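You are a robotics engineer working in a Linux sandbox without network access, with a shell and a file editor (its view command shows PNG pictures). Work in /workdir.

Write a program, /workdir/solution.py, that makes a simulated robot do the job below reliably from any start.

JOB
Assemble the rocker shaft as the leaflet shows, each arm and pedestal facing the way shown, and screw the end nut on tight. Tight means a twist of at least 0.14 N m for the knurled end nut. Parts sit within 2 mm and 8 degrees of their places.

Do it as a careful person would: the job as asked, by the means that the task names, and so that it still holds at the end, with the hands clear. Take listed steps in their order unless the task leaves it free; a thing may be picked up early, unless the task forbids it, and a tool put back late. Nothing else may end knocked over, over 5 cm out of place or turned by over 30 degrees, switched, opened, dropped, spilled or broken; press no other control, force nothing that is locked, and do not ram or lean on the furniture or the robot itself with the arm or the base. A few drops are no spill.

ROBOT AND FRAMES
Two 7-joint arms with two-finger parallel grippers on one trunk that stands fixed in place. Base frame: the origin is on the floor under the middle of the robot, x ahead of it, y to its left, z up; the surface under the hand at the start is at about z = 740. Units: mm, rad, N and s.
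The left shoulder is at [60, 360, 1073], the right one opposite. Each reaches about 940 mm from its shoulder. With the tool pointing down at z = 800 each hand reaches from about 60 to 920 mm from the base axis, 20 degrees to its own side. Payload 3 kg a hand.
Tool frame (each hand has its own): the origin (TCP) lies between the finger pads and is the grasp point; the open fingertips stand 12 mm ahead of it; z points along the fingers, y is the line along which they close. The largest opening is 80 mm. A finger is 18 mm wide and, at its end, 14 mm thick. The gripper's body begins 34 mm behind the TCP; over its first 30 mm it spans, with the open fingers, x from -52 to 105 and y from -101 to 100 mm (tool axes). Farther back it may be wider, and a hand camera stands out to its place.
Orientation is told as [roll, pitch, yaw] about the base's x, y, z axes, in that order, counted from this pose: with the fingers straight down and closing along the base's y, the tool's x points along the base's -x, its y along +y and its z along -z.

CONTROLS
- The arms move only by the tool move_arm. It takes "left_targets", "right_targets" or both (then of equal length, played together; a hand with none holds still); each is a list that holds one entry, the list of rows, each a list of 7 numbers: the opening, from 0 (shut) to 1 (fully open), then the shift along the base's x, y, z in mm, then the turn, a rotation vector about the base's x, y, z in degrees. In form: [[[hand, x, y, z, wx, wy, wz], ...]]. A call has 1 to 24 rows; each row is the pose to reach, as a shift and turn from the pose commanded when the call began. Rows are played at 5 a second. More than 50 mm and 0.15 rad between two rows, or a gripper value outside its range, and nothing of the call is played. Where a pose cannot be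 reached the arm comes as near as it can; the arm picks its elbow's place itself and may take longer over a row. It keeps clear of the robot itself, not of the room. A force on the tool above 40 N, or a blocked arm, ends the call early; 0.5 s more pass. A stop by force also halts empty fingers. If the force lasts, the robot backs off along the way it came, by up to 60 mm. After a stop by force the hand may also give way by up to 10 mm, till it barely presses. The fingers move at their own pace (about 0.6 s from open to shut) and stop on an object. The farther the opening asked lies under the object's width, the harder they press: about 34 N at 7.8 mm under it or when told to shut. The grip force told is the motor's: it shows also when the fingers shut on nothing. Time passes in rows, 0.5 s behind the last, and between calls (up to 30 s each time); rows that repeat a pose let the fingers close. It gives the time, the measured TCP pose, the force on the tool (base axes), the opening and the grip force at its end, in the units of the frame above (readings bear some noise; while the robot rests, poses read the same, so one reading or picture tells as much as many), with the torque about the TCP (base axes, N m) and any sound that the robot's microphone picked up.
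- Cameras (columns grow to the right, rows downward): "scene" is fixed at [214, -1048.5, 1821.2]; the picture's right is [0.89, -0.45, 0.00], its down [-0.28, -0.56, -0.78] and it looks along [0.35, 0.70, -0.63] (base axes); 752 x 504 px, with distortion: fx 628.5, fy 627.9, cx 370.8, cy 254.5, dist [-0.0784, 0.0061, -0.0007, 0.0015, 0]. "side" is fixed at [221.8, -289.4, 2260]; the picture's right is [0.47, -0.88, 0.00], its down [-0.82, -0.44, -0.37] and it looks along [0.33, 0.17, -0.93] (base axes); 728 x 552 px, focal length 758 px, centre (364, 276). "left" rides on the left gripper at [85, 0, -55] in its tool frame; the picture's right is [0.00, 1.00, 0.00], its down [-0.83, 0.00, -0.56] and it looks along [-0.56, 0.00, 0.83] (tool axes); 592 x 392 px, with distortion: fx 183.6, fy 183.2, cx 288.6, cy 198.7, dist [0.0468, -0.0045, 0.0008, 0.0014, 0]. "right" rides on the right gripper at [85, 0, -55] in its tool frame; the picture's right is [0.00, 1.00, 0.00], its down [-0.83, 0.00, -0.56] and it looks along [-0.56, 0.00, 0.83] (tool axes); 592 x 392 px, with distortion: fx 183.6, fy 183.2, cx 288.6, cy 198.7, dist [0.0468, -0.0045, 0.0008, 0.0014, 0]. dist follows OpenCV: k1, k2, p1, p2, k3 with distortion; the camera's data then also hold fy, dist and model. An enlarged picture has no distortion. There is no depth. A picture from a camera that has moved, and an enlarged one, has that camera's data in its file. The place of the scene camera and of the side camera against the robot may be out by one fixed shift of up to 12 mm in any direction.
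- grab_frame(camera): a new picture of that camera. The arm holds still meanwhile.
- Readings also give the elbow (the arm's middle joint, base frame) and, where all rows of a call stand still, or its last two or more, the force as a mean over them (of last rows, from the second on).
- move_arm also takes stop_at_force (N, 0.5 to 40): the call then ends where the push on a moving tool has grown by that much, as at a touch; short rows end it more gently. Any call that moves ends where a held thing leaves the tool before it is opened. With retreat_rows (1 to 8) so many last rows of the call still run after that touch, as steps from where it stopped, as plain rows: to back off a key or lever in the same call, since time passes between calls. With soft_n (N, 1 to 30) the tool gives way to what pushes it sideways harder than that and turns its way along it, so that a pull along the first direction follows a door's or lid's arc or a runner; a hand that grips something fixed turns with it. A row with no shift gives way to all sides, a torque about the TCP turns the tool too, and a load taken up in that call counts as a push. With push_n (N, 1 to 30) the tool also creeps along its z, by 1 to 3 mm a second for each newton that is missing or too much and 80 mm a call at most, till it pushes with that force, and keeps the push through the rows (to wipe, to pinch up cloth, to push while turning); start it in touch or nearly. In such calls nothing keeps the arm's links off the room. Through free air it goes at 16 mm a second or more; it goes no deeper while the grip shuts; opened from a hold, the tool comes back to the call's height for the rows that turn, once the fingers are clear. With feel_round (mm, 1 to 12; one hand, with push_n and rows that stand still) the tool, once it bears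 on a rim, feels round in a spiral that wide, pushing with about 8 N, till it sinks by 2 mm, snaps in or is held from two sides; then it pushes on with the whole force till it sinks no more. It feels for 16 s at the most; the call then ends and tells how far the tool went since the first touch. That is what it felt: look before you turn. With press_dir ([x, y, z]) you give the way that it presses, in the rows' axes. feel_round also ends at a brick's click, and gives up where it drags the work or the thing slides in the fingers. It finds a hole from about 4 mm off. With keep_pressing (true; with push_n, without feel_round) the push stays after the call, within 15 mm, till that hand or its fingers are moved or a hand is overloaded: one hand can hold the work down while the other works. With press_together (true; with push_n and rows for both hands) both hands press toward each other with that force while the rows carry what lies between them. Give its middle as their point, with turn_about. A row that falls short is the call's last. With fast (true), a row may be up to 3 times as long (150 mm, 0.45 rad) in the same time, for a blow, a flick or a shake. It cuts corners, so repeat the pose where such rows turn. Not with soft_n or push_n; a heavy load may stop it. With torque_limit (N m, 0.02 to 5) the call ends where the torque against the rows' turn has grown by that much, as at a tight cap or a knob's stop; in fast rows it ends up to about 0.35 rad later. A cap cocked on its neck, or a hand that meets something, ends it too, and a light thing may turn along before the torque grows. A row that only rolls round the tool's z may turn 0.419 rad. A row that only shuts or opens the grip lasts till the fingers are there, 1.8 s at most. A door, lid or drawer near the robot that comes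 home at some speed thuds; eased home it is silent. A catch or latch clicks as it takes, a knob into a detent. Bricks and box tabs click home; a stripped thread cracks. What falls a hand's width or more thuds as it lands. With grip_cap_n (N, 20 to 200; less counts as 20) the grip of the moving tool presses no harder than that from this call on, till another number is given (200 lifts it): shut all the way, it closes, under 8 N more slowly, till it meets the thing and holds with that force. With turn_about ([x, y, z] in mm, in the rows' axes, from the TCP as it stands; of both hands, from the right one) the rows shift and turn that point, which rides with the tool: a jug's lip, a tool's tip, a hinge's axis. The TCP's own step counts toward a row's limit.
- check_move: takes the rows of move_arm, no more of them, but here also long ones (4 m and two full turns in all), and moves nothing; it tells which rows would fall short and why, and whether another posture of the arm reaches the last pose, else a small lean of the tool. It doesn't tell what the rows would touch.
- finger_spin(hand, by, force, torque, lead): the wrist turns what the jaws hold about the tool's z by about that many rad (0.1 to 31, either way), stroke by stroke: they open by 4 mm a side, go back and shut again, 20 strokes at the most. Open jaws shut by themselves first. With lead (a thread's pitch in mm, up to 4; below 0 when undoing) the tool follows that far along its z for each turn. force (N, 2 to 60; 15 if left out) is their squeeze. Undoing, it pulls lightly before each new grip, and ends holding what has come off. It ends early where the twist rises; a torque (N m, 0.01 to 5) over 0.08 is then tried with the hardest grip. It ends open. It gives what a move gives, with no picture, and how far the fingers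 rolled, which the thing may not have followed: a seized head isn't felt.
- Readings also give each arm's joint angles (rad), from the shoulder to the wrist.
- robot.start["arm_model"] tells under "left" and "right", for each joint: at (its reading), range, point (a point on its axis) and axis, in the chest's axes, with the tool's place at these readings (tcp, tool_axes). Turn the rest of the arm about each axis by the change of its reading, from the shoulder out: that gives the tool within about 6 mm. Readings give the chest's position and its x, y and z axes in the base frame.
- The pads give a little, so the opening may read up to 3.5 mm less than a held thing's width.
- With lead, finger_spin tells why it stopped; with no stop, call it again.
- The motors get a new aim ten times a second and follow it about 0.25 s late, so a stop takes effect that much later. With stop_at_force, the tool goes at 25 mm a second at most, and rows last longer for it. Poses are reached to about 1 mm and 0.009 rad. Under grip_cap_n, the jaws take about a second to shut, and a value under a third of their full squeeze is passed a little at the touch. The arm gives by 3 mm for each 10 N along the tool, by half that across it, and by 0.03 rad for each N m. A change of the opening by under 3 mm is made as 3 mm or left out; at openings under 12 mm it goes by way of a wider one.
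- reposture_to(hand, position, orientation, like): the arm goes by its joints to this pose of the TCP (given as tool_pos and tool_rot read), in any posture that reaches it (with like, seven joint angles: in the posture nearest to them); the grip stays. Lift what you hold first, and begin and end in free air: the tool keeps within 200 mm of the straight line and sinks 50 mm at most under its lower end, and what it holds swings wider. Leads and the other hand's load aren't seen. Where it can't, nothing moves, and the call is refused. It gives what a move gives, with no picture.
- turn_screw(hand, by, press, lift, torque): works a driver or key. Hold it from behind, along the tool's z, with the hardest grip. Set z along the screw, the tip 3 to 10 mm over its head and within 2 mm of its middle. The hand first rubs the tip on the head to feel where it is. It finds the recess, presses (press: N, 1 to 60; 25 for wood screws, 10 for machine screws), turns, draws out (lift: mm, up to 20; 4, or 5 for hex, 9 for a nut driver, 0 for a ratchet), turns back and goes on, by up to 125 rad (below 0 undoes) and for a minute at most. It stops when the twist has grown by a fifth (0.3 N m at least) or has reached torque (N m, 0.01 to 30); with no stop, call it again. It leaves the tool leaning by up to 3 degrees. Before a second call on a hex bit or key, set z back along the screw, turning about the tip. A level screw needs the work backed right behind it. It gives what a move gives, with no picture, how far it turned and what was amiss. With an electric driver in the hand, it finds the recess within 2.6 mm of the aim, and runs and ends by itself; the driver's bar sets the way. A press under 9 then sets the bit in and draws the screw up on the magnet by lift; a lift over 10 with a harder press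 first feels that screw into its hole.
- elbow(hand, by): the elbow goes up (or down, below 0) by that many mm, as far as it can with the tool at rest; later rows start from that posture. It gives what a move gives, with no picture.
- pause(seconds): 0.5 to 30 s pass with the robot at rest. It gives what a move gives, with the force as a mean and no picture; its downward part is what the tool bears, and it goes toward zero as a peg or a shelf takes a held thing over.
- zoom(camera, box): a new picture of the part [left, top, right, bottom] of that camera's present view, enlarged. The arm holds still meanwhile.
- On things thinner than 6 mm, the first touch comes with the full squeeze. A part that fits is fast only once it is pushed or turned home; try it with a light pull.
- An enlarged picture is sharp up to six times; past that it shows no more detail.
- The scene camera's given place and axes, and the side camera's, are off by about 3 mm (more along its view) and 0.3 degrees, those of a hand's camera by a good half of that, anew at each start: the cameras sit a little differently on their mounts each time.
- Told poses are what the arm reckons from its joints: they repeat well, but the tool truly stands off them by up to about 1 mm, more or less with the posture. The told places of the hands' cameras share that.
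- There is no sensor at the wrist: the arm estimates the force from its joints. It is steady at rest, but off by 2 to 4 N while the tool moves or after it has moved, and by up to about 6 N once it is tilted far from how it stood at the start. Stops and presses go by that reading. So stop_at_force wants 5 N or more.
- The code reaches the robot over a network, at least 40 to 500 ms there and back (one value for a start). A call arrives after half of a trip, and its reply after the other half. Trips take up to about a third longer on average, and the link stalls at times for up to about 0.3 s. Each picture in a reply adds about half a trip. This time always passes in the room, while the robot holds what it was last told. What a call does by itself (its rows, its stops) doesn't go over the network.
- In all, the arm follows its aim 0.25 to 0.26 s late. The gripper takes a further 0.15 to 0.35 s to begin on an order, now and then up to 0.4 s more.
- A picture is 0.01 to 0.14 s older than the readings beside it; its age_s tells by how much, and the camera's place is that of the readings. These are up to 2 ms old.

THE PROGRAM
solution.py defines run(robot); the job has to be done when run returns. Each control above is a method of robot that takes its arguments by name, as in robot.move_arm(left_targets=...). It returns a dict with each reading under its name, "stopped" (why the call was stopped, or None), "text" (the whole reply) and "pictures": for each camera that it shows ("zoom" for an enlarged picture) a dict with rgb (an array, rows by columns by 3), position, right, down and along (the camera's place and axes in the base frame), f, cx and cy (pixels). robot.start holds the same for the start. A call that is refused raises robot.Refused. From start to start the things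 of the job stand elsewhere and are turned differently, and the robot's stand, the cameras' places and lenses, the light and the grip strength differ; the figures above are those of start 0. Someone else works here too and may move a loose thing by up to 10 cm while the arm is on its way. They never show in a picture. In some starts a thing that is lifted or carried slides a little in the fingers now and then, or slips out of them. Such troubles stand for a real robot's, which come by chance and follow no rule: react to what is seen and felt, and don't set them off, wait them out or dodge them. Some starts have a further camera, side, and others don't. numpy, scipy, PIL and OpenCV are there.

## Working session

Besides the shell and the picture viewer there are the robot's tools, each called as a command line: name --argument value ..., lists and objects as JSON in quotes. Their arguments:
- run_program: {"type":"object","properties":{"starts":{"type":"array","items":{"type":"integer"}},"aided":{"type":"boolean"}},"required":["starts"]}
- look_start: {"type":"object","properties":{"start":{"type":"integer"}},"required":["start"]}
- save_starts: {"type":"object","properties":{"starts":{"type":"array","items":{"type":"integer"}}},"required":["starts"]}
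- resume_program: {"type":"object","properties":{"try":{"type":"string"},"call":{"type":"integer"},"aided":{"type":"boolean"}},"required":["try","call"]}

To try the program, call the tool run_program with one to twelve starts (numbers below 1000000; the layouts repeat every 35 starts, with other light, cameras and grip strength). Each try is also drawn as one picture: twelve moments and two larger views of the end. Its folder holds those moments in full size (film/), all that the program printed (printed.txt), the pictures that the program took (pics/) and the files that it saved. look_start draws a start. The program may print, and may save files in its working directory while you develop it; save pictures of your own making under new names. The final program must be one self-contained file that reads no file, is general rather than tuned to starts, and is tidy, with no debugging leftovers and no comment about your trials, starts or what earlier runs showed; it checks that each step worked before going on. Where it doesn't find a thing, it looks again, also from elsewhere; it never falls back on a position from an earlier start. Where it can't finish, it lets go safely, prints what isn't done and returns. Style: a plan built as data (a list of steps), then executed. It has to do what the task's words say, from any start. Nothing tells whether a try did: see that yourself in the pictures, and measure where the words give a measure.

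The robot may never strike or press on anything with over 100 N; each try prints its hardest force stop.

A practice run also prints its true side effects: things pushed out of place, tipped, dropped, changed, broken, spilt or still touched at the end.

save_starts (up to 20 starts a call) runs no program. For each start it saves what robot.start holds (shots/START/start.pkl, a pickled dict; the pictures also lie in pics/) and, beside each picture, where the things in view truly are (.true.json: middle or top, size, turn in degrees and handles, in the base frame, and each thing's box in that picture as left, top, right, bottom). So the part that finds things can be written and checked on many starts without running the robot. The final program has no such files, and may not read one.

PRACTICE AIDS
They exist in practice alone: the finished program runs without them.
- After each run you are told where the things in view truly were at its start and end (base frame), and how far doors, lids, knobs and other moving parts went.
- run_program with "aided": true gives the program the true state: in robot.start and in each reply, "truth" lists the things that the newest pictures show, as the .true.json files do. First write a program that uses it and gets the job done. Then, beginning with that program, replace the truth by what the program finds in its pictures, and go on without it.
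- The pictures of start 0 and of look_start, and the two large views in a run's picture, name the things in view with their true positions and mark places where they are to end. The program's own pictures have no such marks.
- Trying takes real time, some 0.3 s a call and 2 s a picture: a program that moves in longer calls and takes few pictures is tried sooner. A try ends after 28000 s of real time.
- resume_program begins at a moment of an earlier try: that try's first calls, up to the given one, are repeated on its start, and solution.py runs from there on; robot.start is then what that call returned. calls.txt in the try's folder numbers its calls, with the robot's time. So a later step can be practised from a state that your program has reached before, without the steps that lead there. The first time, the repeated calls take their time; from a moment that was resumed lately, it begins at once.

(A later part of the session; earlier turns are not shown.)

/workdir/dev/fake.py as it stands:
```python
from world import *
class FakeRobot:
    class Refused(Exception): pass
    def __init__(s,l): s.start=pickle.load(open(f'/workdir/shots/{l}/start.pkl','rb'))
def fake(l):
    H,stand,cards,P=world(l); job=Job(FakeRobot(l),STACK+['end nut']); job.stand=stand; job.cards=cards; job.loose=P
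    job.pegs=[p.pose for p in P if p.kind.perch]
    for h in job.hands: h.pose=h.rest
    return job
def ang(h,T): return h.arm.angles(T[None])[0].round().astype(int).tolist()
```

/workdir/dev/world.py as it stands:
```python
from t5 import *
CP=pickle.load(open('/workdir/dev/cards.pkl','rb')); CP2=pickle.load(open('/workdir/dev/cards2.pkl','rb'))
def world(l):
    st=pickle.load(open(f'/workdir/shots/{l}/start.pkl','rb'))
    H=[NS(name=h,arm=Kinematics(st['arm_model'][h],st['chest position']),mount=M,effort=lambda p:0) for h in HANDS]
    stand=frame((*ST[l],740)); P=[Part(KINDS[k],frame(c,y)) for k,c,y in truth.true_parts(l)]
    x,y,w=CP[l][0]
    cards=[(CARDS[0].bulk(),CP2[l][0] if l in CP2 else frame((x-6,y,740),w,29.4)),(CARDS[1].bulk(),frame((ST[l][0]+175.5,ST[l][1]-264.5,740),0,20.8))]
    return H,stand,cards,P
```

```bash
cd /workdir; cat src/f_hand.py; sed -n 1,290p src/g_job.py
```

```text
# --------------------------------------------------------------------------------------- hands

class Trouble(Exception):
    """Something went wrong that a fresh look may mend."""


class Slip(Trouble):
    """A part fell from the fingers over a place on the table."""

    def __init__(self, text, place):
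        super().__init__(text)
        self.place = place


class Hand:
    """One arm with its gripper and its camera."""

    def __init__(self, robot, name):
        self.robot, self.name = robot, name
        self.arm = Kinematics(robot.start["arm_model"][name], robot.start["chest position"])
        self.picture = robot.start["pictures"][name]
        self.mount = np.eye(4)
        self.mount[:3] = np.transpose([(0, 1, 0), (-0.8272, 0, -0.5619), (-0.5619, 0, 0.8272), (85, 0, -55)])
        self.side = np.sign(self.arm.shoulder[1])
        self.rest = tool_frame((400, 520 * self.side, 1100))
        self.opening = OPEN
        self.load = None        # the part that it holds, posed in the tool frame
        self.failures = []      # poses that it failed to get to or to work at, in the present step
        self.table_tone = 0.0   # how the table looks to its camera
        self.read(robot.start)

    def read(self, reply):
        name = self.name
        self.pose = tool_frame(reply[f"{name}_tool_pos"], *np.degrees(reply[f"{name}_tool_rot"])[::-1])
        self.width = reply[f"{name}_gripper_width"]
        self.joints = np.array(reply[f"{name}_joint angles"])

    def is_resting(self):
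        return gap(self.pose, self.rest) < 20

    def effort(self, poses):
        """A cost for fetching this hand, turning it and reaching across the body."""
        turn = np.abs(self.arm.angles(poses)[:, 0] - self.arm.angles(self.pose[None])[0, 0])
        across = np.maximum(-self.side * poses[:, 1, 3] - 100, 0)
        return 0.7 * self.is_resting() + turn / 200 + across / 50 + self.reluctance(poses)

    def reluctance(self, poses):
        """A cost for being near a pose that has failed."""
        offs = (np.abs(poses - pose) for pose in self.failures)
        return sum(6 * ((norm(off[:, :2, 3]) < 25) & (off[:, :3, :3].max((1, 2)) < 0.25)) for off in offs)

    def load_balls(self):
        return self.load and load_balls(self.load.kind.shape, self.load.pose)

    def call(self, control, **arguments):
        """Uses a control of the robot and tells why it stopped early, if it did."""
        try:
            reply = getattr(self.robot, control)(**arguments)
        except self.robot.Refused as refusal:
            raise Trouble(f"{control} was refused: {refusal}") from refusal
        self.read(reply)
        if self.load and (self.width < 5 or "left the tool" in (reply["stopped"] or "")):
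            name, self.load = self.load.kind.name, None
            raise Slip(f"the {name} slipped from the fingers", np.r_[self.pose[:2, 3], TABLE])
        return reply["stopped"]

    def play(self, poses, **options):
        """Goes through the poses and tells why it stopped early, if it did."""
        for first in range(0, len(poses), 20):
            batch = np.array([*poses[first:first + 20]])
            batch = batch[[*range(len(batch)), -1]]
            turns = Rotation.from_matrix(batch[:, :3, :3] @ self.pose[:3, :3].T).as_rotvec(degrees=True)
            rows = np.c_[np.full(len(batch), min(self.opening / OPEN, 1)), (batch - self.pose)[:, :3, 3], turns]
            stopped = self.call("move_arm", **{f"{self.name}_targets": [rows.tolist()]}, **options)
            miss = difference(self.pose, batch[-1])
            if stopped or norm(miss[:3]) > 6 or norm(miss[3:]) > 0.04:
                return stopped or "it fell short"
        return None

    def follow(self, poses, **options):
        """Goes through poses that lie in free air."""
        stopped = self.play(poses, **options)
        if stopped:
            raise Trouble(f"the {self.name} arm did not get there: {stopped}")

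    def go(self, pose, step=40):
        self.follow(self.arm.line(self.pose, pose, step))

    def feel(self, pose, force=10, step=4):
        """Goes slowly to a pose, or until it meets something; tells why it stopped early, if it did."""
        return self.play(self.arm.line(self.pose, pose, step), stop_at_force=force)

    def jaws(self, opening):
        self.opening = opening
        self.play([self.pose] * 3)

    def lift_elbow(self):
        """Brings the arm back to the posture that the plans reckon with, if it has strayed from it."""
        joints, reached, _ = self.arm.solve(self.pose[None])
        if reached[0] and np.abs(joints[0] - self.joints).max() > 0.15:
            orientation = np.radians(wrapped(self.arm.angles(self.pose[None])[0, ::-1]))
            self.call("reposture_to", hand=self.name, position=self.pose[:3, 3].tolist(),
                      orientation=orientation.tolist(), like=joints[0].tolist())

    def zoom(self, window):
        """An enlarged picture and its lens."""
        picture = self.robot.zoom(camera=self.name, box=[int(edge) for edge in window])["pictures"]["zoom"]
        return picture["rgb"], lens_of(picture)

    def window(self, points):
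        """The part of the camera's picture that shows the points, as its two corners; or None."""
        local = apply(inverse(self.pose @ self.mount), points)
        local = local[local[:, 2] > 0.4 * norm(local)]
        if not len(local):
            return None
        pixels = cv2.projectPoints(local, np.zeros(3), np.zeros(3), lens_of(self.picture),
                                   np.array(self.picture["dist"]))[0][:, 0]
        size = self.picture["rgb"].shape[1::-1]
        low, high = np.clip([pixels.min(0) - 4, pixels.max(0) + 4], 0, size)
        return (low, high) if (high - low).min() > 16 else None

    def sees(self, poses, points):
        """Whether, from each of the poses, the camera sees all the points past the gripper and its load."""
        view = View(self.picture["rgb"], self.mount, lens_of(self.picture))
        view.hide(gripper(self.width), np.eye(4), 6)
        view.hide(self.load.kind.shape, self.load.pose, 6)
        return sample(view.clear, view.project((points - poses[:, None, :3, 3]) @ poses[:, :3, :3])).min(1) > 0.5

    def masked(self, view):
        view.hide(gripper(self.width), self.pose, 4)
        view.tone -= self.table_tone
        return view

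    def close_up(self, points):
        """A view of the points."""
        window = self.window(points)
        if window is None:
            raise Trouble(f"the {self.name} camera does not face the work")
        rgb, lens = self.zoom(np.ravel(window))
        return self.masked(View(rgb, self.pose @ self.mount, lens))

    def overlook(self, area, scale):
        """A view straight down on an area (near, far, right, left), joined from enlarged pictures."""
        camera = self.pose @ self.mount
        points = box(np.linspace(*area[:2], 30), np.linspace(*area[2:], 30), (TABLE,))
        window = self.window(points)
        if window is None:
            raise Trouble(f"the {self.name} camera does not face the table")
        enlarge = min(4.5, scale * norm(points.mean(0) - camera[:3, 3]) / self.picture["f"])
        counts = np.int32(np.ceil(enlarge * (window[1] - window[0]) / self.picture["rgb"].shape[1::-1]))
        size = (window[1] - window[0] - 6) / counts
        tiles = [self.zoom([*(window[0] + size * cell), *(window[0] + size * cell + size + 6)])
                 for cell in np.ndindex(*counts)]
        return self.masked(from_above(tiles, camera, area, scale))

    def learn_table(self, view):
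        """Takes the table's tone from a view that shows mostly table."""
        tone = np.median(view.tone[view.clear], axis=0)
        self.table_tone += tone
        view.tone -= tone
        level_out(view)

    def calibrate(self):
        """Finds the camera's true place on the gripper from its view of the open jaws."""
        rgb, lens = self.zoom((165, 190, 415, 355))
        view = View(rgb, self.mount, lens)
        view.tone = np.minimum(view.tone, np.percentile(view.tone, 3) + 0.6)
        jaws, _ = best_of(fit([view], PADS, frame(depth * self.mount[:3, 2]), (2, 2, 2, 0, 0, 0))
                          for depth in range(-10, 11, 2))
        jaws, share = fit([view], PADS, jaws, (1, 1, 1, 0, 0, 0))
        if share > 0.8:
            self.mount = shifted(self.mount, -jaws[:3, 3])


def lens_of(picture):
    return np.array([[picture["f"], 0, picture["cx"]], [0, picture["f"], picture["cy"]], [0, 0, 1]])

# ----------------------------------------------------------------------------------------- job

WORKTOP = (280, 1100, -620, 620)
PRESS = 3.0     # how far past the touch a fingertip is sent to slide a part; the arm gives by that much
NUT_TORQUE, NUT_PITCH = 0.24, 1.5
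ARM_ENDS = {True: (-4.6, 30, 9), False: (-17.5, -27, 9)}    # where a push turns an arm clockwise, or the other way
VANTAGES = ((520, 240, 1120), (470, 150, 1170), (580, 330, 1120))    # of the left hand; the right one mirrors them


def around(point, reach):
    return point[0] - reach, point[0] + reach, point[1] - reach, point[1] + reach


class Job:
    """What is known of the table, and the things that the robot does there."""

    def __init__(self, robot, names):
        self.hands = [Hand(robot, name) for name in HANDS]
        self.wanted = [KINDS[name] for name in names]
        self.vantages = itertools.cycle(VANTAGES)
        self.stand = None
        self.cards, self.pegs = [], []
        self.loose, self.stack = [], []
        self.fresh = []         # the parts that the last close look showed
        self.touched = None     # the part that was handled last
        self.errand = None      # the hand that set out last, and its goal
        self.disturbed = set()  # the kinds of which a part may have been upset
        self.clues = []         # places where a part went astray
        self.near_shaft = False  # whether the next part may be on the shaft already

    # --- knowing where things are

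    def fixtures(self, without=None):
        return [(TOWER, self.stand), (BOLTS, self.stand), *self.cards,
                *((part.kind.shape, part.pose) for part in self.stack if part is not without)]

    def room(self, without=None, extras=()):
        return Room([(PLATE, self.stand), *self.fixtures(without), *extras, *((PEG, pose) for pose in self.pegs),
                     *((part.kind.shape, part.pose) for part in self.loose if part is not without)])

    def known(self, kind):
        return [part for part in self.loose if part.kind is kind]

    def knows_all(self):
        needed = self.wanted[len(self.stack):]
        return all(len(self.known(kind)) >= needed.count(kind) for kind in needed)

    def note(self, view, keep=lambda part: True):
        """Takes in what a view from above shows of the loose parts, and gives those that it shows."""
        for shape, pose in self.fixtures():
            view.hide(shape, pose, 3 * view.table_scale())
        level_out(view)
        found, bare = find_parts(view, self.stand, self.pegs, self.disturbed)
        found = [part for part in found if keep(part)]

        def is_gone(part):
            middle = apply(part.pose, circle(9, part.kind.height / 2))
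            return (sample(bare, view.project(middle)[None]).mean() > 0.7
                    or any(norm(part.place() - new.place()) < 21 for new in found))

        self.loose = [part for part in self.loose if not is_gone(part)] + found
        for part in found:
            if part.is_thin():
                self.pegs = [peg for peg in self.pegs if gap(peg, part.pose) > 20]
            elif part.is_perched() and part.kind not in self.disturbed:
                self.pegs = [peg for peg in self.pegs if gap(peg, part.pose) > 35] + [part.pose]
        return found

    def look_over(self, point):
        """Looks at the table round a point from wherever a hand can get a view, and gives the parts there."""
        room = self.room()
        spots = point + np.array([(0, 0, 0), (-70, 0, 0), (0, -90, 0), (0, 90, 0)])
        views = (cheapest(lookout(room, hand, spot, (1000, 1050)) for hand in self.hands) for spot in spots)
        place = next(filter(None, views), None)
        if place is None:
            return []
        self.travel(place.hand, place.pose)
        return self.note(place.hand.overlook(around(point, 220), 1.6),
                         lambda part: np.abs(part.place() - point).max() < 175)

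    def search(self, is_found):
        """Looks over the table from place after place until what is missing has been found."""
        near = list(apply(self.stand, ((110, -60, 0), (110, 60, 0), (30, -150, 0), (30, 150, 0))))
        wide = list(grid((560, 380, 780), (0, -250, 250, -480, 480), (TABLE,)))
        clues, self.clues = self.clues, []
        places = sorted(near + wide, key=lambda place: norm(place - clues[-1])) if clues else near + wide
        for point in clues + places:
            if not is_found():
                self.look_over(point)

    def look_before(self, way):
        """Looks closely at a part, if it can be done from over the place where the hand will touch it."""
        hand, point, room = way.hand, way.part.place(), self.room()
        hand.opening = way.opening
        poses = np.array([shifted(way.pose, lift * UP) for lift in (60, 90, 130, 180, 240)])
        good = room.shows(poses @ hand.mount, point) & (room.check(hand.arm, poses, way.opening)[0] > TIGHT)
        place = Lookout(0, hand, poses[good][0]) if good.any() else lookout(room, hand, point, (880, 940, 1000))
        place = place or cheapest(lookout(room, other, point, (940, 1000, 1050)) for other in self.hands)
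        self.fresh = []
        if place:
            self.travel(place.hand, place.pose)
            self.fresh = self.note(place.hand.overlook(around(point, 100), 2.5),
                                   lambda part: norm(part.place() - point) < 55)
        self.loose = [part for part in self.loose if part is not way.part]
        if not any(part.kind is way.part.kind for part in self.fresh):
            self.fresh = [part for part in self.look_over(point) if norm(part.place() - point) < 10]

    def stand_view(self, hand=None, yaw=0):
        """A view of the whole shaft from before it, by the nearer hand if none is named."""
        hand = hand or min(self.hands, key=lambda hand: gap(hand.pose, self.stand))
        hand.opening = OPEN
        self.travel(hand, self.stand @ frame(yaw=yaw) @ tool_frame((-75, 0, SAFE_Z - TABLE)))
        return hand.close_up(apply(self.stand, box((-45, 45), (-65, 65), (20, TIP + 20))))

    def on_shaft(self, kind):
        """The next part, if a look shows it on the shaft."""
        return find_on_shaft(self.stand_view(), kind, self.stand, self.seat())

    def turn_of(self, part):
        """By how many degrees a part on the shaft is turned from the way that it should face."""
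        return heading(inverse(self.stand) @ part.pose) * part.kind.facing

    def is_seated(self, part):
        return part.pose[2, 3] < TABLE + self.seat() + 5 and abs(self.turn_of(part)) < 17

    def worst_arm(self):
        """Looks how the arms on the shaft are turned, and gives the one that is turned most."""
        view = self.stand_view()
        for part in self.stack[::-1]:
            if part.kind.shape is ARM:
                square = self.stand @ frame((0, 0, part.pose[2, 3] - TABLE))
                part.pose = find_turn(view, part.kind, square, range(-16, 17, 2), (0.5, 0.5, 0, 0, 0, 1.5))
            view.hide(part.kind.shape, part.pose, 1)
        return max(self.stack, key=lambda part: abs(self.turn_of(part)))

    def sight_shaft(self, hand, above):
        """Finds the shaft's end anew with the hand that is about to use it, from a little beside a pose."""
        shifts = grid(range(-80, 81, 10), range(-80, 81, 10), (10,))
        poses = shifted(np.tile(above, (len(shifts), 1, 1)), shifts)
        marks = apply(self.stand, box((-10, 10), (-10, 10), (SHOULDER, TIP)))
        slants = norm(unit(marks.mean(0) - (poses @ hand.mount)[:, :3, 3])[:, :2])
        clearance, strain = self.room().check(hand.arm, poses, hand.width, hand.load_balls())
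        good = hand.sees(poses, marks) & (clearance > TIGHT) & hand.arm.solve(shifted(poses, 20 * UP))[1]
        if good.any():
            costs = norm(shifts) / 100 + 3 * slants ** 2 + strain / 3
            self.travel(hand, poses[good][costs[good].argmin()], to_shaft=True)
            view = hand.close_up(marks)
            end, share = best_of(fit([view], SHAFT_END, shifted(self.stand, shift), (0.7, 0.7, 0, 0, 0, 0))
                                 for shift in grid((-1.5, 0, 1.5), (-1.5, 0, 1.5), (SHOULDER,)))
            if share > 0.7:
                self.stand = shifted(end, -SHOULDER * UP)

    # --- moving about

    def travel(self, hand, goal, to_shaft=False):
        """Brings a hand to a pose by a clear route, with the other hand out of the way."""
        for other in self.hands:
            if other is not hand and goal is not hand.rest and not other.is_resting():
                self.travel(other, other.rest)
        self.errand = hand, goal
        room, load, opening = self.room(), hand.load_balls(), max(hand.opening, hand.width)
        route = room.route(hand.arm, hand.pose, goal, opening, load, self.stand if to_shaft else None)
        if route is None:
            raise Trouble(f"the {hand.name} hand has no clear route")
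        for leg in (route, hand.arm.line(route[-1], goal, 30)):
            tight = room.check(hand.arm, leg, opening, load)[0] < TIGHT
            for poses in np.split(np.arange(len(leg)), np.flatnonzero(np.diff(tight)) + 1):
                hand.follow(leg[poses], **({"stop_at_force": 15} if tight[poses[0]] else {}))
            if leg is route and not hand.load and hand.pose[2, 3] > SAFE_Z - 5:
                hand.lift_elbow()

    # --- choosing what to do

    def seat(self):
        """The height of the next seat on the shaft."""
        return FIRST_SEAT + sum(part.kind.height for part in self.stack)

    def to_shaft(self, room, part):
        """The best grasp that brings a part straight to the shaft; or None."""
        if not part.is_upright():
            return None
        is_nut = part.kind.shape is NUT
        heights = [TIP] if is_nut else [z for z in (168, 172, 175, 178) if z > self.seat() + 1] or [self.seat() + 5]
        yaw, z = grid((0,) if part.kind.facing else range(0, 360, 30), heights).T
        targets = np.array([self.stand @ frame((0, 0, height), turn) for turn, height in zip(yaw, z)])
        return cheapest(transfer(room, grasps(room, hand, part, (0,) if is_nut else PITCHES), targets,
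                                 (z - z.min()) / 5) for hand in self.hands)

    def free_places(self, part):
        """Places on the open table before the stand where a part can be set down."""
        middle = apply(self.stand, (-190, 0, 0))
        points = grid(range(420, int(middle[0]) + 70, 20), range(-400, 401, 20), (TABLE,))
        taken = np.array([other.pose for other in self.loose if other is not part] + self.pegs + [self.stand])
        crowding = np.maximum(110 - norm((points[:, None] - taken[:, :3, 3])[..., :2]).min(1), 0)
        costs = crowding / 5 + norm(points - middle) / 200
        return np.unique([points[np.argmin(costs + np.maximum(side * points[:, 1], 0) / 50)] for side in (-1, 0, 1)], axis=0)

    def spare_poses(self, part):
        """Poses at the free places, in which the part lies as it does now."""
        rest = part.kind.resting(part.pose)
        return np.array([frame(place, yaw) @ rest for place in self.free_places(part) for yaw in range(0, 360, 30)])

    def aside(self, room, part):
        """The best grasp that brings a part out to the open table and, if it can, onto its feet; or None."""
        targets, bias = self.spare_poses(part), 0
        if not part.is_upright():
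            righting = cheapest(tumble(room, hand, part, self.free_places(part)) for hand in self.hands)
            if righting:
                return righting
            bias = 8 * np.abs(targets[:, 0, 1 if part.kind.shape is ARM else 2])
        return cheapest(transfer(room, grasps(room, hand, part, rough=True), targets, bias) for hand in self.hands)

    def remedy(self, stuck):
        """The best next thing to do about parts that are hard to take; or None."""
        room = self.room()
        tip = cheapest(push_over(self.room(part), self.hands, part) for part in stuck if part.is_on_edge())
        lift = tip or cheapest(self.aside(room, part) for part in stuck)
        if lift and (lift.cost < EASY + 3 or not lift.part.is_upright()):
            return lift
        neighbours = [part for part in self.loose if part not in stuck and not part.is_perched()
                      and part.pose[0, 3] > self.stand[0, 3] - 30 and min(gap(part.pose, it.pose) for it in stuck) < 130]
        return (cheapest(self.aside(room, part) for part in neighbours)
                or cheapest([lift and replace(lift, cost=lift.cost - 3),
                             *(best_slide(self.room(part), self.hands, part) for part in stuck if len(part.spots()))]))

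    def confirmed(self, choose):
        """The way that choose() gives once its part has just been seen from close by."""
        self.fresh = []
        for _ in range(8):
            way = choose()
            if way is None or way.part in self.fresh:
                return way
            self.look_before(way)
        raise Trouble("the part is not where it was seen")

    # --- handling

    def grip(self, grasp):
        """Shuts the jaws on a part."""
        hand, part = grasp.hand, grasp.part
        hand.opening = grasp.opening
        self.travel(hand, shifted(grasp.pose, 30 * UP))
        self.touched = part
        if part.is_thin():
            hand.feel(shifted(grasp.pose, -12 * UP), 8)
            grasp.held = shifted(grasp.held, -TIP_GAP * UP)
        else:
            hand.feel(grasp.pose)
        if hand.pose[2, 3] > grasp.pose[2, 3] + 2.5 + 2 * part.is_thin():
            raise Trouble(f"the fingers met something on their way to the {part.kind.name}")
        hand.jaws(0)
        if abs(hand.width + 1 - grasp.width) > 4:
            hand.jaws(grasp.opening)
            raise Trouble(f"the jaws did not shut on the {part.kind.name}")
        self.loose = [other for other in self.loose if other is not part]
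        hand.load = Part(part.kind, grasp.held)

    def take(self, grasp, lift=30):
        self.grip(grasp)
        grasp.hand.follow(grasp.hand.arm.line(grasp.hand.pose, shifted(grasp.pose, lift * UP), 5), stop_at_force=15)

    def look_at_load(self, grasp):
        """Finds how the part truly sits in the fingers."""
        hand, kind = grasp.hand, grasp.part.kind
        shape = kind.shape.moved(grasp.held)
        view = hand.close_up(apply(hand.pose, np.vstack([shape.corners(frame(shift)) for shift in box(*[(-6, 6)] * 3)])))
        spread = (1.5, 0.3, 1.5, 1, 4, 3) if kind.facing else (0.8, 0.3, 1.5, 0.5, 1.2, 0.5)
        pose, share = fit([view], shape, hand.pose, spread)
        if share > 0.4:
            hand.load.pose = inverse(hand.pose) @ pose @ grasp.held

    def let_go(self, hand):
        hand.load = None
        hand.jaws(hand.width + 6)

    def set_down(self, hand, target):
        kind, drop = hand.load.kind, target @ inverse(hand.load.pose)
        self.travel(hand, shifted(drop, 25 * UP))
        for force in (7, 12):
            if hand.pose[2, 3] > drop[2, 3] + 5:
                hand.feel(shifted(drop, -1.5 * UP), force)
        if hand.pose[2, 3] > drop[2, 3] + 8:
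            raise Trouble(f"the {kind.name} did not reach the table")
        self.let_go(hand)
        hand.jaws(hand.width + 12)
        self.touched = Part(kind, target)
        self.loose.append(self.touched)
        hand.go(shifted(hand.pose, 40 * UP), 10)
        if not self.touched.is_upright():
```

```bash
cd /workdir; sed -n 290,560p src/g_job.py; ls dev; cat dev/t23.py dev/t43.py dev/t44.py
```

```text
        if not self.touched.is_upright():
            self.look_over(self.touched.place())

    def slide(self, way):
        hand = way.hand
        hand.opening = way.opening
        self.travel(hand, shifted(way.pose, 15 * UP))
        self.touched = way.part
        touched = hand.feel(shifted(way.pose, -5 * UP), 7)
        if hand.pose[2, 3] > way.pose[2, 3] + 7:
            raise Trouble(f"the hand met something on its way to the {way.part.kind.name}")
        if touched:
            hand.play([shifted(hand.pose, -PRESS * UP)] * 2)
        start = hand.pose
        hand.feel(shifted(start, way.shift), 25 if way.part.is_on_edge() else 16)
        way.part.pose = shifted(way.part.pose, (hand.pose - start)[:3, 3] * (1, 1, 0))
        hand.failures.append(way.pose)
        hand.feel(shifted(hand.pose, 15 * UP), 15)

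    def carry_out(self, way):
        if isinstance(way, Slide):
            self.slide(way)
        else:
            self.take(way)
            self.set_down(way.hand, way.target)

    def pick_up(self, kind):
        """Takes a part of this kind so that it can go on the shaft, first making room if need be."""
        def choose():
            self.search(self.knows_all if self.clues else lambda: self.known(kind))
            if not self.known(kind):
                self.disturbed.add(kind)
                raise Trouble(f"no {kind.name} is to be seen")
            room = self.room()
            direct = cheapest(self.to_shaft(room, part) for part in self.known(kind))
            if direct and (direct.cost < EASY + 6 or direct.part.is_perched() or patience == 0):
                return direct
            return self.remedy([part for part in self.known(kind) if not part.is_perched()]) or direct

        for patience in range(6, -1, -1):
            way = self.confirmed(choose)
            if way is None:
                break
            if isinstance(way, Grasp) and gap(way.target, self.stand) < 1:
                self.take(way)
                return way
            self.carry_out(way)
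        raise Trouble(f"the {kind.name} lies where no hand can take it")

    def way_to(self, part):
        """A grasp of a part that is on the shaft already."""
        grasp = self.to_shaft(self.room(), part)
        if grasp is None:
            raise Trouble(f"the {part.kind.name} is caught where no hand can take it")
        return grasp

    def lower_on_shaft(self, grasp):
        """Lowers the held part over the shaft's end, as far as the grasp's target or the nut's thread."""
        def tool(z, x=0.0, y=0.0, turn=0.0):
            return self.stand @ frame((x, y, z), yaw + turn) @ inverse(hand.load.pose)

        def height():
            return (hand.pose @ hand.load.pose)[2, 3] - TABLE

        hand, yaw, goal = grasp.hand, heading(inverse(self.stand) @ grasp.target), grasp.target[2, 3] - TABLE
        self.near_shaft = True
        for x, y, turn in ((0, 0, 0), (0, 0, 3), (-1, 0, -3), (1, 0, 0), (0, 1, 5), (0, -1, -5)):
            if not (x or y):
                self.sight_shaft(hand, tool(TIP + 10))
            self.travel(hand, tool(TIP + 10), to_shaft=True)
            self.look_at_load(grasp)
            hand.go(tool(TIP + 8, x, y, turn), 5)
            if hand.load.kind.shape is NUT:
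                hand.feel(tool(TIP - 13, x, y))
                if height() < TIP - 4:
                    return
            else:
                heights = np.r_[TIP + 4:SHOULDER:-4, SHOULDER:max(goal, SHOULDER - 4):-1.3, SHOULDER - 6:goal:-3, goal]
                hand.play([tool(z, x, y, turn) for z in heights if z >= goal], stop_at_force=10)
                if height() < goal + 2.5:
                    return
            hand.go(shifted(hand.pose, (TIP + 10 - height()) * UP), 5)
        raise Trouble(f"the {hand.load.kind.name} does not go on the shaft")

    def tighten(self, hand, loosen_first):
        """Turns the nut that the hand holds on the thread; tells whether the twist rose to the torque asked."""
        nut, hand.load, stopped = hand.load, None, None
        if loosen_first:
            hand.call("finger_spin", hand=hand.name, by=-6, force=30, lead=-NUT_PITCH)
        for _ in range(5):
            if not stopped and (hand.pose @ nut.pose)[2, 3] > TABLE + self.seat() - 5:
                stopped = hand.call("finger_spin", hand=hand.name, by=25, force=15, torque=NUT_TORQUE, lead=NUT_PITCH)
        hand.jaws(40)
        return "torque" in (stopped or "")

    def push_arm(self, part, depths):
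        """Turns an arm on the shaft back by pressing on whichever of its ends sticks out."""
        turn, press = self.turn_of(part), self.stand[:3, 0]
        end = part, turn > 0
        depths[end] = depths[end] + abs(turn) / 2 if end in depths else 0
        spot = apply(self.stand, ARM_ENDS[turn > 0]) + (part.pose[2, 3] - TABLE) * UP
        way = nudge(self.room(part), self.hands, part, spot, press)
        if way:
            way.hand.opening = way.opening
            self.travel(way.hand, shifted(way.pose, way.shift))
            way.hand.feel(shifted(way.pose, min(depths[end], 6) * press), 15)
            way.hand.go(shifted(way.pose, way.shift), 8)

    def add_to_stack(self, kind):
        self.stack.append(Part(kind, self.stand @ frame((0, 0, self.seat()))))
        self.near_shaft, self.touched, self.clues = False, None, []
        for hand in self.hands:
            hand.failures = []

    # --- the steps of the plan

    def survey(self):
        """Finds the stand, the cards and the parts."""
        vantage, views = next(self.vantages), []
        for hand in self.hands:
            hand.opening = OPEN
            hand.go(tool_frame(np.multiply(vantage, (1, hand.side, 1))))
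        for hand in self.hands:
            hand.calibrate()
            views.append(hand.overlook(WORKTOP, 1.2))
            hand.learn_table(views[-1])
        self.stand = find_stand(views)
        if self.stand is None:
            raise Trouble("the stand is not to be seen")
        for view in views:
            view.hide(TOWER, self.stand, 3)
        poses = [find_card(views, card, self.stand) for card in CARDS]
        self.cards = [(card.bulk(), pose) for card, pose in zip(CARDS, poses) if pose is not None]
        for view in views:
            self.note(view)
        views = [self.stand_view(hand, -35 * hand.side) for hand in self.hands]
        self.stand, _ = fit(views, STAND, self.stand, (3, 3, 0, 0, 0, 1))
        self.search(self.knows_all)

    def make_room(self):
        """Brings out the parts that lie too close behind the stand, while the shaft is still bare."""
        def choose():
            if self.clues:
                self.search(self.knows_all)
            room = self.room(extras=[(ARM, self.stand @ frame((0, 0, z))) for z in (37, 125)])
            behind = [part for part in self.loose if part.pose[0, 3] > self.stand[0, 3] + 30 and not part.is_perched()]
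            ways = [self.to_shaft(room, part) for part in behind]
            stuck = [part for part, way in zip(behind, ways) if way is None or way.cost > EASY + 3]
            return self.remedy(stuck) if stuck else None

        for _ in range(15):
            way = self.confirmed(choose)
            if way is None:
                return
            self.carry_out(way)

    def thread(self, name):
        """Puts a part over the shaft and lets it slide down to its seat."""
        kind = KINDS[name]
        part = self.near_shaft and self.on_shaft(kind)
        if not (part and self.is_seated(part)):
            if part:
                grasp = self.way_to(part)
                self.take(grasp, TABLE + TIP + 10 - part.pose[2, 3])
            else:
                grasp = self.pick_up(kind)
            self.lower_on_shaft(grasp)
            self.let_go(grasp.hand)
            grasp.hand.go(raised(grasp.hand.pose, SAFE_Z - 20), 15)
            part = self.on_shaft(kind)
            if not part:
                raise Slip(f"the {name} is not on the shaft", self.stand[:3, 3])
            if not self.is_seated(part):
                raise Trouble(f"the {name} has not gone down to its seat")
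        self.add_to_stack(kind)

    def square_arms(self):
        """Turns back the arms that have swung round on their way down the shaft."""
        arm, depths = self.worst_arm(), {}
        for _ in range(8):
            if abs(self.turn_of(arm)) < 4:
                return
            self.push_arm(arm, depths)
            arm = self.worst_arm()
        if abs(self.turn_of(arm)) > 7.5:
            raise Trouble(f"a {arm.kind.name} stays turned by {self.turn_of(arm):.0f} degrees")

    def screw_on(self, name):
        """Sets the nut on the shaft's end and turns it until it is tight."""
        kind = KINDS[name]
        nut = self.near_shaft and self.on_shaft(kind)
        if nut:
            grasp = self.way_to(nut)
            self.grip(grasp)
        else:
            grasp = self.pick_up(kind)
            self.lower_on_shaft(grasp)
        is_tight = self.tighten(grasp.hand, loosen_first=nut and not self.is_seated(nut))
        grasp.hand.go(raised(grasp.hand.pose, SAFE_Z - 20), 15)
        nut = self.on_shaft(kind)
        if not nut:
            raise Slip(f"the {name} is not on the shaft", self.stand[:3, 3])
        if not (is_tight and self.is_seated(nut)):
            raise Trouble(f"the {name} has not come tight on its seat")
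        self.add_to_stack(kind)

    def withdraw(self):
        for hand in self.hands:
            self.travel(hand, hand.rest)

    def recover(self, trouble):
        """After a mishap: lifts the hands clear, sets down what they hold and notes what is in doubt."""
        if self.touched:
            self.disturbed.add(self.touched.kind)
        if isinstance(trouble, Slip):
            self.clues.append(trouble.place)
        elif self.errand:
            hand, goal = self.errand
            hand.failures.append(goal)
        for hand in self.hands:
            if hand.pose[2, 3] < SAFE_Z - 10:
                hand.feel(shifted(hand.pose, 15 * UP), 20)
                hand.play(hand.arm.line(hand.pose, raised(hand.pose, SAFE_Z), 20), stop_at_force=20)
        for hand in self.hands:
            if hand.load:
                targets = self.spare_poses(Part(hand.load.kind, self.touched.pose))
                drops = targets @ inverse(hand.load.pose)
                costs = self.room().cost(hand.arm, raised(drops, TABLE + 15), hand.width + 18) + hand.effort(drops)
                self.set_down(hand, targets[costs.argmin()])


# ---------------------------------------------------------------------------------------- plan

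STACK = ["washer", "red arm", "pedestal", "blue arm", "washer", "spring",
         "washer", "blue arm", "pedestal", "red arm", "washer"]
PLAN = [
    (Job.survey,),
    (Job.make_room,),
    *((Job.thread, name) for name in STACK),
    (Job.square_arms,),
    (Job.screw_on, "end nut"),
    (Job.square_arms,),
    (Job.withdraw,)]
ATTEMPTS = 6


def attempt(job, action, *arguments):
    """Tries a step until it has worked, mending what went wrong in between; tells whether it did."""
    trouble = None
    for _ in range(ATTEMPTS):
        try:
            if trouble:
                job.recover(trouble)
            action(job, *arguments)
            return True
        except Trouble as error:
            print(action.__name__, *arguments, "-", error)
            trouble = error
    return False


def run(robot):
    job = Job(robot, STACK + ["end nut"])
    for number, step in enumerate(PLAN):
        if not attempt(job, *step):
            attempt(job, Job.recover, None)
            if job.stand is not None:
                attempt(job, Job.withdraw)
            print("Not done:", ", ".join(" ".join([action.__name__, *names]) for action, *names in PLAN[number:]))
            return
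    print("Done: the rocker shaft is assembled and its nut is tight.")
a.png
aid.py
b.png
base.py
build.py
cal008.npy
cards.pkl
cards.py
cards2.pkl
e1.py
e10.py
e11.py
e12.py
e13.py
e2.py
e3.py
e4.py
e5.py
e6.py
e7.py
e8.py
e9.py
ed.py
fake.py
hook.py
lg.sh
lib.py
old_kin.py
resume.py
sheet.py
sim.py
simpatch.py
stands.py
surv.py
t1.py
t10.py
t11.py
t12.py
t13.py
t14.py
t15.py
t16.py
t17.py
t18.py
t19.py
t2.py
t20.py
t21.py
t22.py
t23.py
t24.py
t25.py
t26.py
t27.py
t28.py
t29.py
t3.py
t30.py
t31.py
t32.py
t33.py
t34.py
t35.py
t36.py
t37.py
t38.py
t39.py
t4.py
t40.py
t41.py
t42.py
t43.py
t44.py
t5.py
t6.py
t7.py
t8.py
t9.py
t_kin.py
top.py
tri.py
truth.py
world.py
from fake import *
def probe(l,hn,pose,stand,opening=80,cards=None):
    job=fake(l); h=job.hands[HANDS.index(hn)]; room=Room([(STAND,stand)]+(cards or []))
    T=np.array([pose]); j,ok,fa=h.arm.solve(T); B=np.r_[placed(h.arm.hand_balls(opening),T)[0],fa[0]]; loc=np.r_[h.arm.hand_balls(opening),FOREARM_BALLS]
    c=room.clearance(B[:,None]); i=np.argsort(c)[:3]
    print(l,hn,ok,j.round(2),[(round(c[k],1),'F' if k>=len(B)-12 else 'H',loc[k].round().tolist(),B[k,:3].round().tolist()) for k in i])
if __name__=='__main__':
    for z in (900,880,868,850): probe(5,'left',tool_frame((740.1,51.2,z),171,-12,24),frame((670.2,69.5,740)))
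    C=[(CARDS[0].bulk(),frame((866.4,232.6,740),-3,29.4)),(CARDS[1].bulk(),frame((896.5,-294.1,740),0,20.8))]
    probe(2,'right',tool_frame((904.2,-105.2,828.5),-162,33,15),frame((719,-30.4,740)),cards=C)
    probe(2,'right',tool_frame((877.3,-94.7,836.5),18,-31,-12),frame((719,-30.4,740)),cards=C)
    probe(2,'right',tool_frame((875.2,-94.1,830.6),9,-31,-3),frame((719,-30.4,740)),cards=C)
    for z in (929,954,967,975,995): probe(10,'right',tool_frame((722.8,-29.9,z),0,18,0),frame((721,-30,740)),28)
from lib import *
import re
num=r'(-?[\d.]+)'; PP=r'\('+','.join([num]*3)+r'\|'+','.join([num]*3)+r'\)'
for run in sorted(glob.glob('/workdir/runs/0[12][0-9]_start*')):
    if not os.path.exists(run+'/log.txt') or run[-12:-9]<sys.argv[1]: continue
    L=open(run+'/log.txt').read().split('\n'); seen=[]
    def parts(l): return [(m[0],frame(np.float64(m[1:4]),*np.float64(m[4:7]))) for m in re.findall(r'(pedestal|red arm|blue arm|end nut|washer)'+PP,l)]
    for i,l in enumerate(L):
        if ' saw ' in l and parts(l): seen=parts(l)
        m=re.search(r'SLIDE (.*) (left|right) '+PP+r' \[ *'+num+' +'+num,l)
        if m:
            g=m.groups(); T=tool_frame(np.float64(g[2:5]),*np.float64(g[5:8])); d=np.r_[np.float64(g[8:10]),0]
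            C=apply(T,box((-9,9),(-54,-40,40,54),(12,))); w=np.exp(C[:,2].min()-C[:,2])[:,None]; c=(w*C).sum(0)/w.sum()
            P=min((p for k,p in seen if k==g[0]),key=lambda p:norm(p[:3,3]-c)); loc=apply(inverse(P),c)
            nxt=next(([p for k,p in parts(x) if k==g[0] and gap(p,P)<170] for x in L[i:] if ' saw ' in x and any(k==g[0] and gap(p,P)<170 for k,p in parts(x))),[P])
            mv=apply(min(nxt,key=lambda p:gap(p,P)),loc)-c; z=re.search(r'\[[-\d.]+, [-\d.]+, ([\d.]+)\]',' '.join(L[i+1:i+4]))
            print(run[-12:-9],run[-3:],g[0][-8:].ljust(8),g[5:8],'lean %.0f'%lean(T),'spot',loc[:2].round(),'dir(part)',(d@P[:3,:3])[:2].round(),'along %.0f of %.0f'%(mv@unit(d),norm(d)),'finger.dir %.1f'%(unit(T[:3,2]*(1,1,0))@unit(d)),'dz',z and round(float(z[1])-T[2,3],1))
from fake import *
job=fake(27); h=job.hands[1]; T=tool_frame((841.4,-118.5,763.8),-6,-18)
j,ok,F=h.arm.solve(T[None]); print(j.round(2)); B=np.r_[F[0],placed(h.arm.hand_balls(42),T[None])[0]]
job.loose=[]
c=job.room().clearance(B[:,None]); 
for i in np.argsort(c)[:6]: print(i,B[i].round(),c[i].round(1))
```

```bash
cd /workdir/dev; python3 t43.py 019 | cut -c1-170; cat lg.sh; cat fake.py; bash lg.sh /workdir/runs/027_start165 200 | head -60
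```

```text
019 140 end nut  ('-118', '46', '-9') lean 47 spot [-0. -0.] dir(part) [-35.  -9.] along 36 of 36 finger.dir -0.5 dz 2.0
019 142 pedestal ('162', '24', '12') lean 27 spot [ 0. -0.] dir(part) [-10.  72.] along 13 of 73 finger.dir 0.5 dz 1.1
019 144 blue arm ('1', '-25', '-7') lean 26 spot [0. 0.] dir(part) [19. 57.] along 57 of 60 finger.dir -0.9 dz 1.9
019 145 pedestal ('-159', '-20', '20') lean 28 spot [-0. -0.] dir(part) [ 15. -18.] along 77 of 24 finger.dir -0.6 dz 0.0
019 145 pedestal ('-156', '-4', '21') lean 21 spot [-10.   0.] dir(part) [-60.  -4.] along 41 of 60 finger.dir -0.5 dz 3.8
019 145 pedestal ('-159', '-10', '18') lean 21 spot [-0. -0.] dir(part) [-24.  -3.] along 26 of 24 finger.dir -0.1 dz 1.6
019 146 end nut  ('141', '-13', '-44') lean 46 spot [-0.  0.] dir(part) [-25. -93.] along 92 of 96 finger.dir -1.0 dz 1.9
020 148 blue arm ('172', '20', '-42') lean 46 spot [ -1. -27.] dir(part) [ 33. -49.] along 59 of 59 finger.dir -1.0 dz 1.0
020 150 pedestal ('-6', '-24', '-3') lean 24 spot [-1.  0.] dir(part) [-93.  23.] along 97 of 96 finger.dir -0.0 dz 1.7
020 153 blue arm ('180', '0', '-36') lean 36 spot [ 3. 40.] dir(part) [-107.  -19.] along 108 of 108 finger.dir -0.9 dz 1.8
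020 156 end nut  ('177', '-8', '39') lean 40 spot [-0.  0.] dir(part) [-37. 139.] along 94 of 144 finger.dir -0.9 dz 2.6
020 156 pedestal ('-51', '18', '54') lean 56 spot [ 26. -16.] dir(part) [  3. -48.] along -0 of 48 finger.dir 0.1 dz 3.8
020 156 pedestal ('-27', '-38', '-46') lean 57 spot [-0. -9.] dir(part) [  4. -35.] along 11 of 35 finger.dir -0.8 dz 3.1
020 156 pedestal ('-167', '-12', '59') lean 60 spot [ 26. -16.] dir(part) [ -17. -107.] along 13 of 108 finger.dir -0.9 dz 3.2
020 156 pedestal ('37', '34', '-58') lean 64 spot [ 27. -16.] dir(part) [-15. -70.] along 11 of 72 finger.dir -1.0 dz 3.0
020 156 pedestal ('-180', '1', '42') lean 42 spot [ 26. -16.] dir(part) [-18. -82.] along 13 of 84 finger.dir -0.9 dz 3.3
020 156 pedestal ('-170', '-11', '45') lean 46 spot [ 26. -16.] dir(part) [-22. -81.] along 12 of 84 finger.dir -0.9 dz 3.2
020 156 pedestal ('-157', '-8', '48') lean 49 spot [ 0. -0.] dir(part) [ 31. -52.] along 60 of 60 finger.dir -0.5 dz 1.7
020 159 blue arm ('176', '-3', '33') lean 33 spot [ -1. -27.] dir(part) [  2. -36.] along 34 of 36 finger.dir -0.1 dz 1.2
020 159 pedestal ('-152', '-10', '32') lean 33 spot [26. 16.] dir(part) [ 45. -16.] along -4 of 48 finger.dir 0.0 dz 3.5
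020 159 pedestal ('34', '9', '-20') lean 22 spot [ 26. -16.] dir(part) [35.  7.] along 4 of 35 finger.dir 0.6 dz 3.4
020 159 pedestal ('168', '24', '-60') lean 63 spot [26. 16.] dir(part) [47.  9.] along 3 of 48 finger.dir -0.9 dz 3.6
020 159 pedestal ('-55', '-4', '-11') lean 12 spot [26. 16.] dir(part) [22. 11.] along 24 of 24 finger.dir 1.0 dz 4.0
020 159 pedestal ('-153', '-12', '25') lean 28 spot [ 26. -16.] dir(part) [ 24. -27.] along 37 of 36 finger.dir -0.3 dz 3.3
020 159 red arm  ('-91', '-25', '-6') lean 26 spot [ -1. -27.] dir(part) [  9. -71.] along 2 of 72 finger.dir -1.0 dz 3.2
020 159 red arm  ('136', '62', '-1') lean 62 spot [1. 7.] dir(part) [  37. -127.] along 35 of 132 finger.dir -0.5 dz 0.7
027 160 pedestal ('-106', '-27', '-4') lean 27 spot [  0. -10.] dir(part) [-46. -71.] along 8 of 84 finger.dir -0.6 dz 2.3
027 163 pedestal ('57', '30', '-44') lean 51 spot [-0.  0.] dir(part) [ 83. 118.] along 142 of 144 finger.dir -1.0 dz -1.5
027 165 pedestal ('119', '-26', '-56') lean 60 spot [ 26. -16.] dir(part) [ 60. -59.] along -9 of 84 finger.dir -1.0 dz 3.5
027 165 pedestal ('-64', '33', '60') lean 65 spot [ 26. -16.] dir(part) [36. -3.] along -3 of 36 finger.dir -1.0 dz 3.4
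027 165 pedestal ('-59', '28', '58') lean 62 spot [ 26. -16.] dir(part) [36. -1.] along -11 of 36 finger.dir -1.0 dz 3.2
027 166 end nut  ('3', '-11', '10') lean 15 spot [-0.  0.] dir(part) [-72. 125.] along 139 of 144 finger.dir 0.3 dz 1.7
027 166 washer   ('-4', '14', '-5') lean 15 spot [-0.  0.] dir(part) [-36.   0.] along 34 of 36 finger.dir 1.0 dz 2.7
027 167 red arm  ('18', '-19', '-10') lean 21 spot [-0.  0.] dir(part) [31. 19.] along 36 of 36 finger.dir 0.4 dz 0.5
027 168 washer   ('-177', '-0', '-31') lean 31 spot [ 0. -0.] dir(part) [-54. -94.] along 106 of 108 finger.dir -0.8 dz 3.5
027 168 washer   ('3', '-4', '26') lean 26 spot [-0. -0.] dir(part) [ 42. -73.] along 84 of 84 finger.dir -0.8 dz 2.7
#!/bin/bash
grep -v "reposture_to\|  width\|  sight\|heard: thud" /workdir/runs/$1/log.txt | sed 's/,-0\b/,0/g' | cut -c1-${2:-200}
from world import *
class FakeRobot:
    class Refused(Exception): pass
    def __init__(s,l): s.start=pickle.load(open(f'/workdir/shots/{l}/start.pkl','rb'))
def fake(l):
    H,stand,cards,P=world(l); job=Job(FakeRobot(l),STACK+['end nut']); job.stand=stand; job.cards=cards; job.loose=P
    job.pegs=[p.pose for p in P if p.kind.perch]
    for h in job.hands: h.pose=h.rest
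    return job
def ang(h,T): return h.arm.angles(T[None])[0].round().astype(int).tolist()grep: /workdir/runs//workdir/runs/027_start165/log.txt: No such file or directory
```

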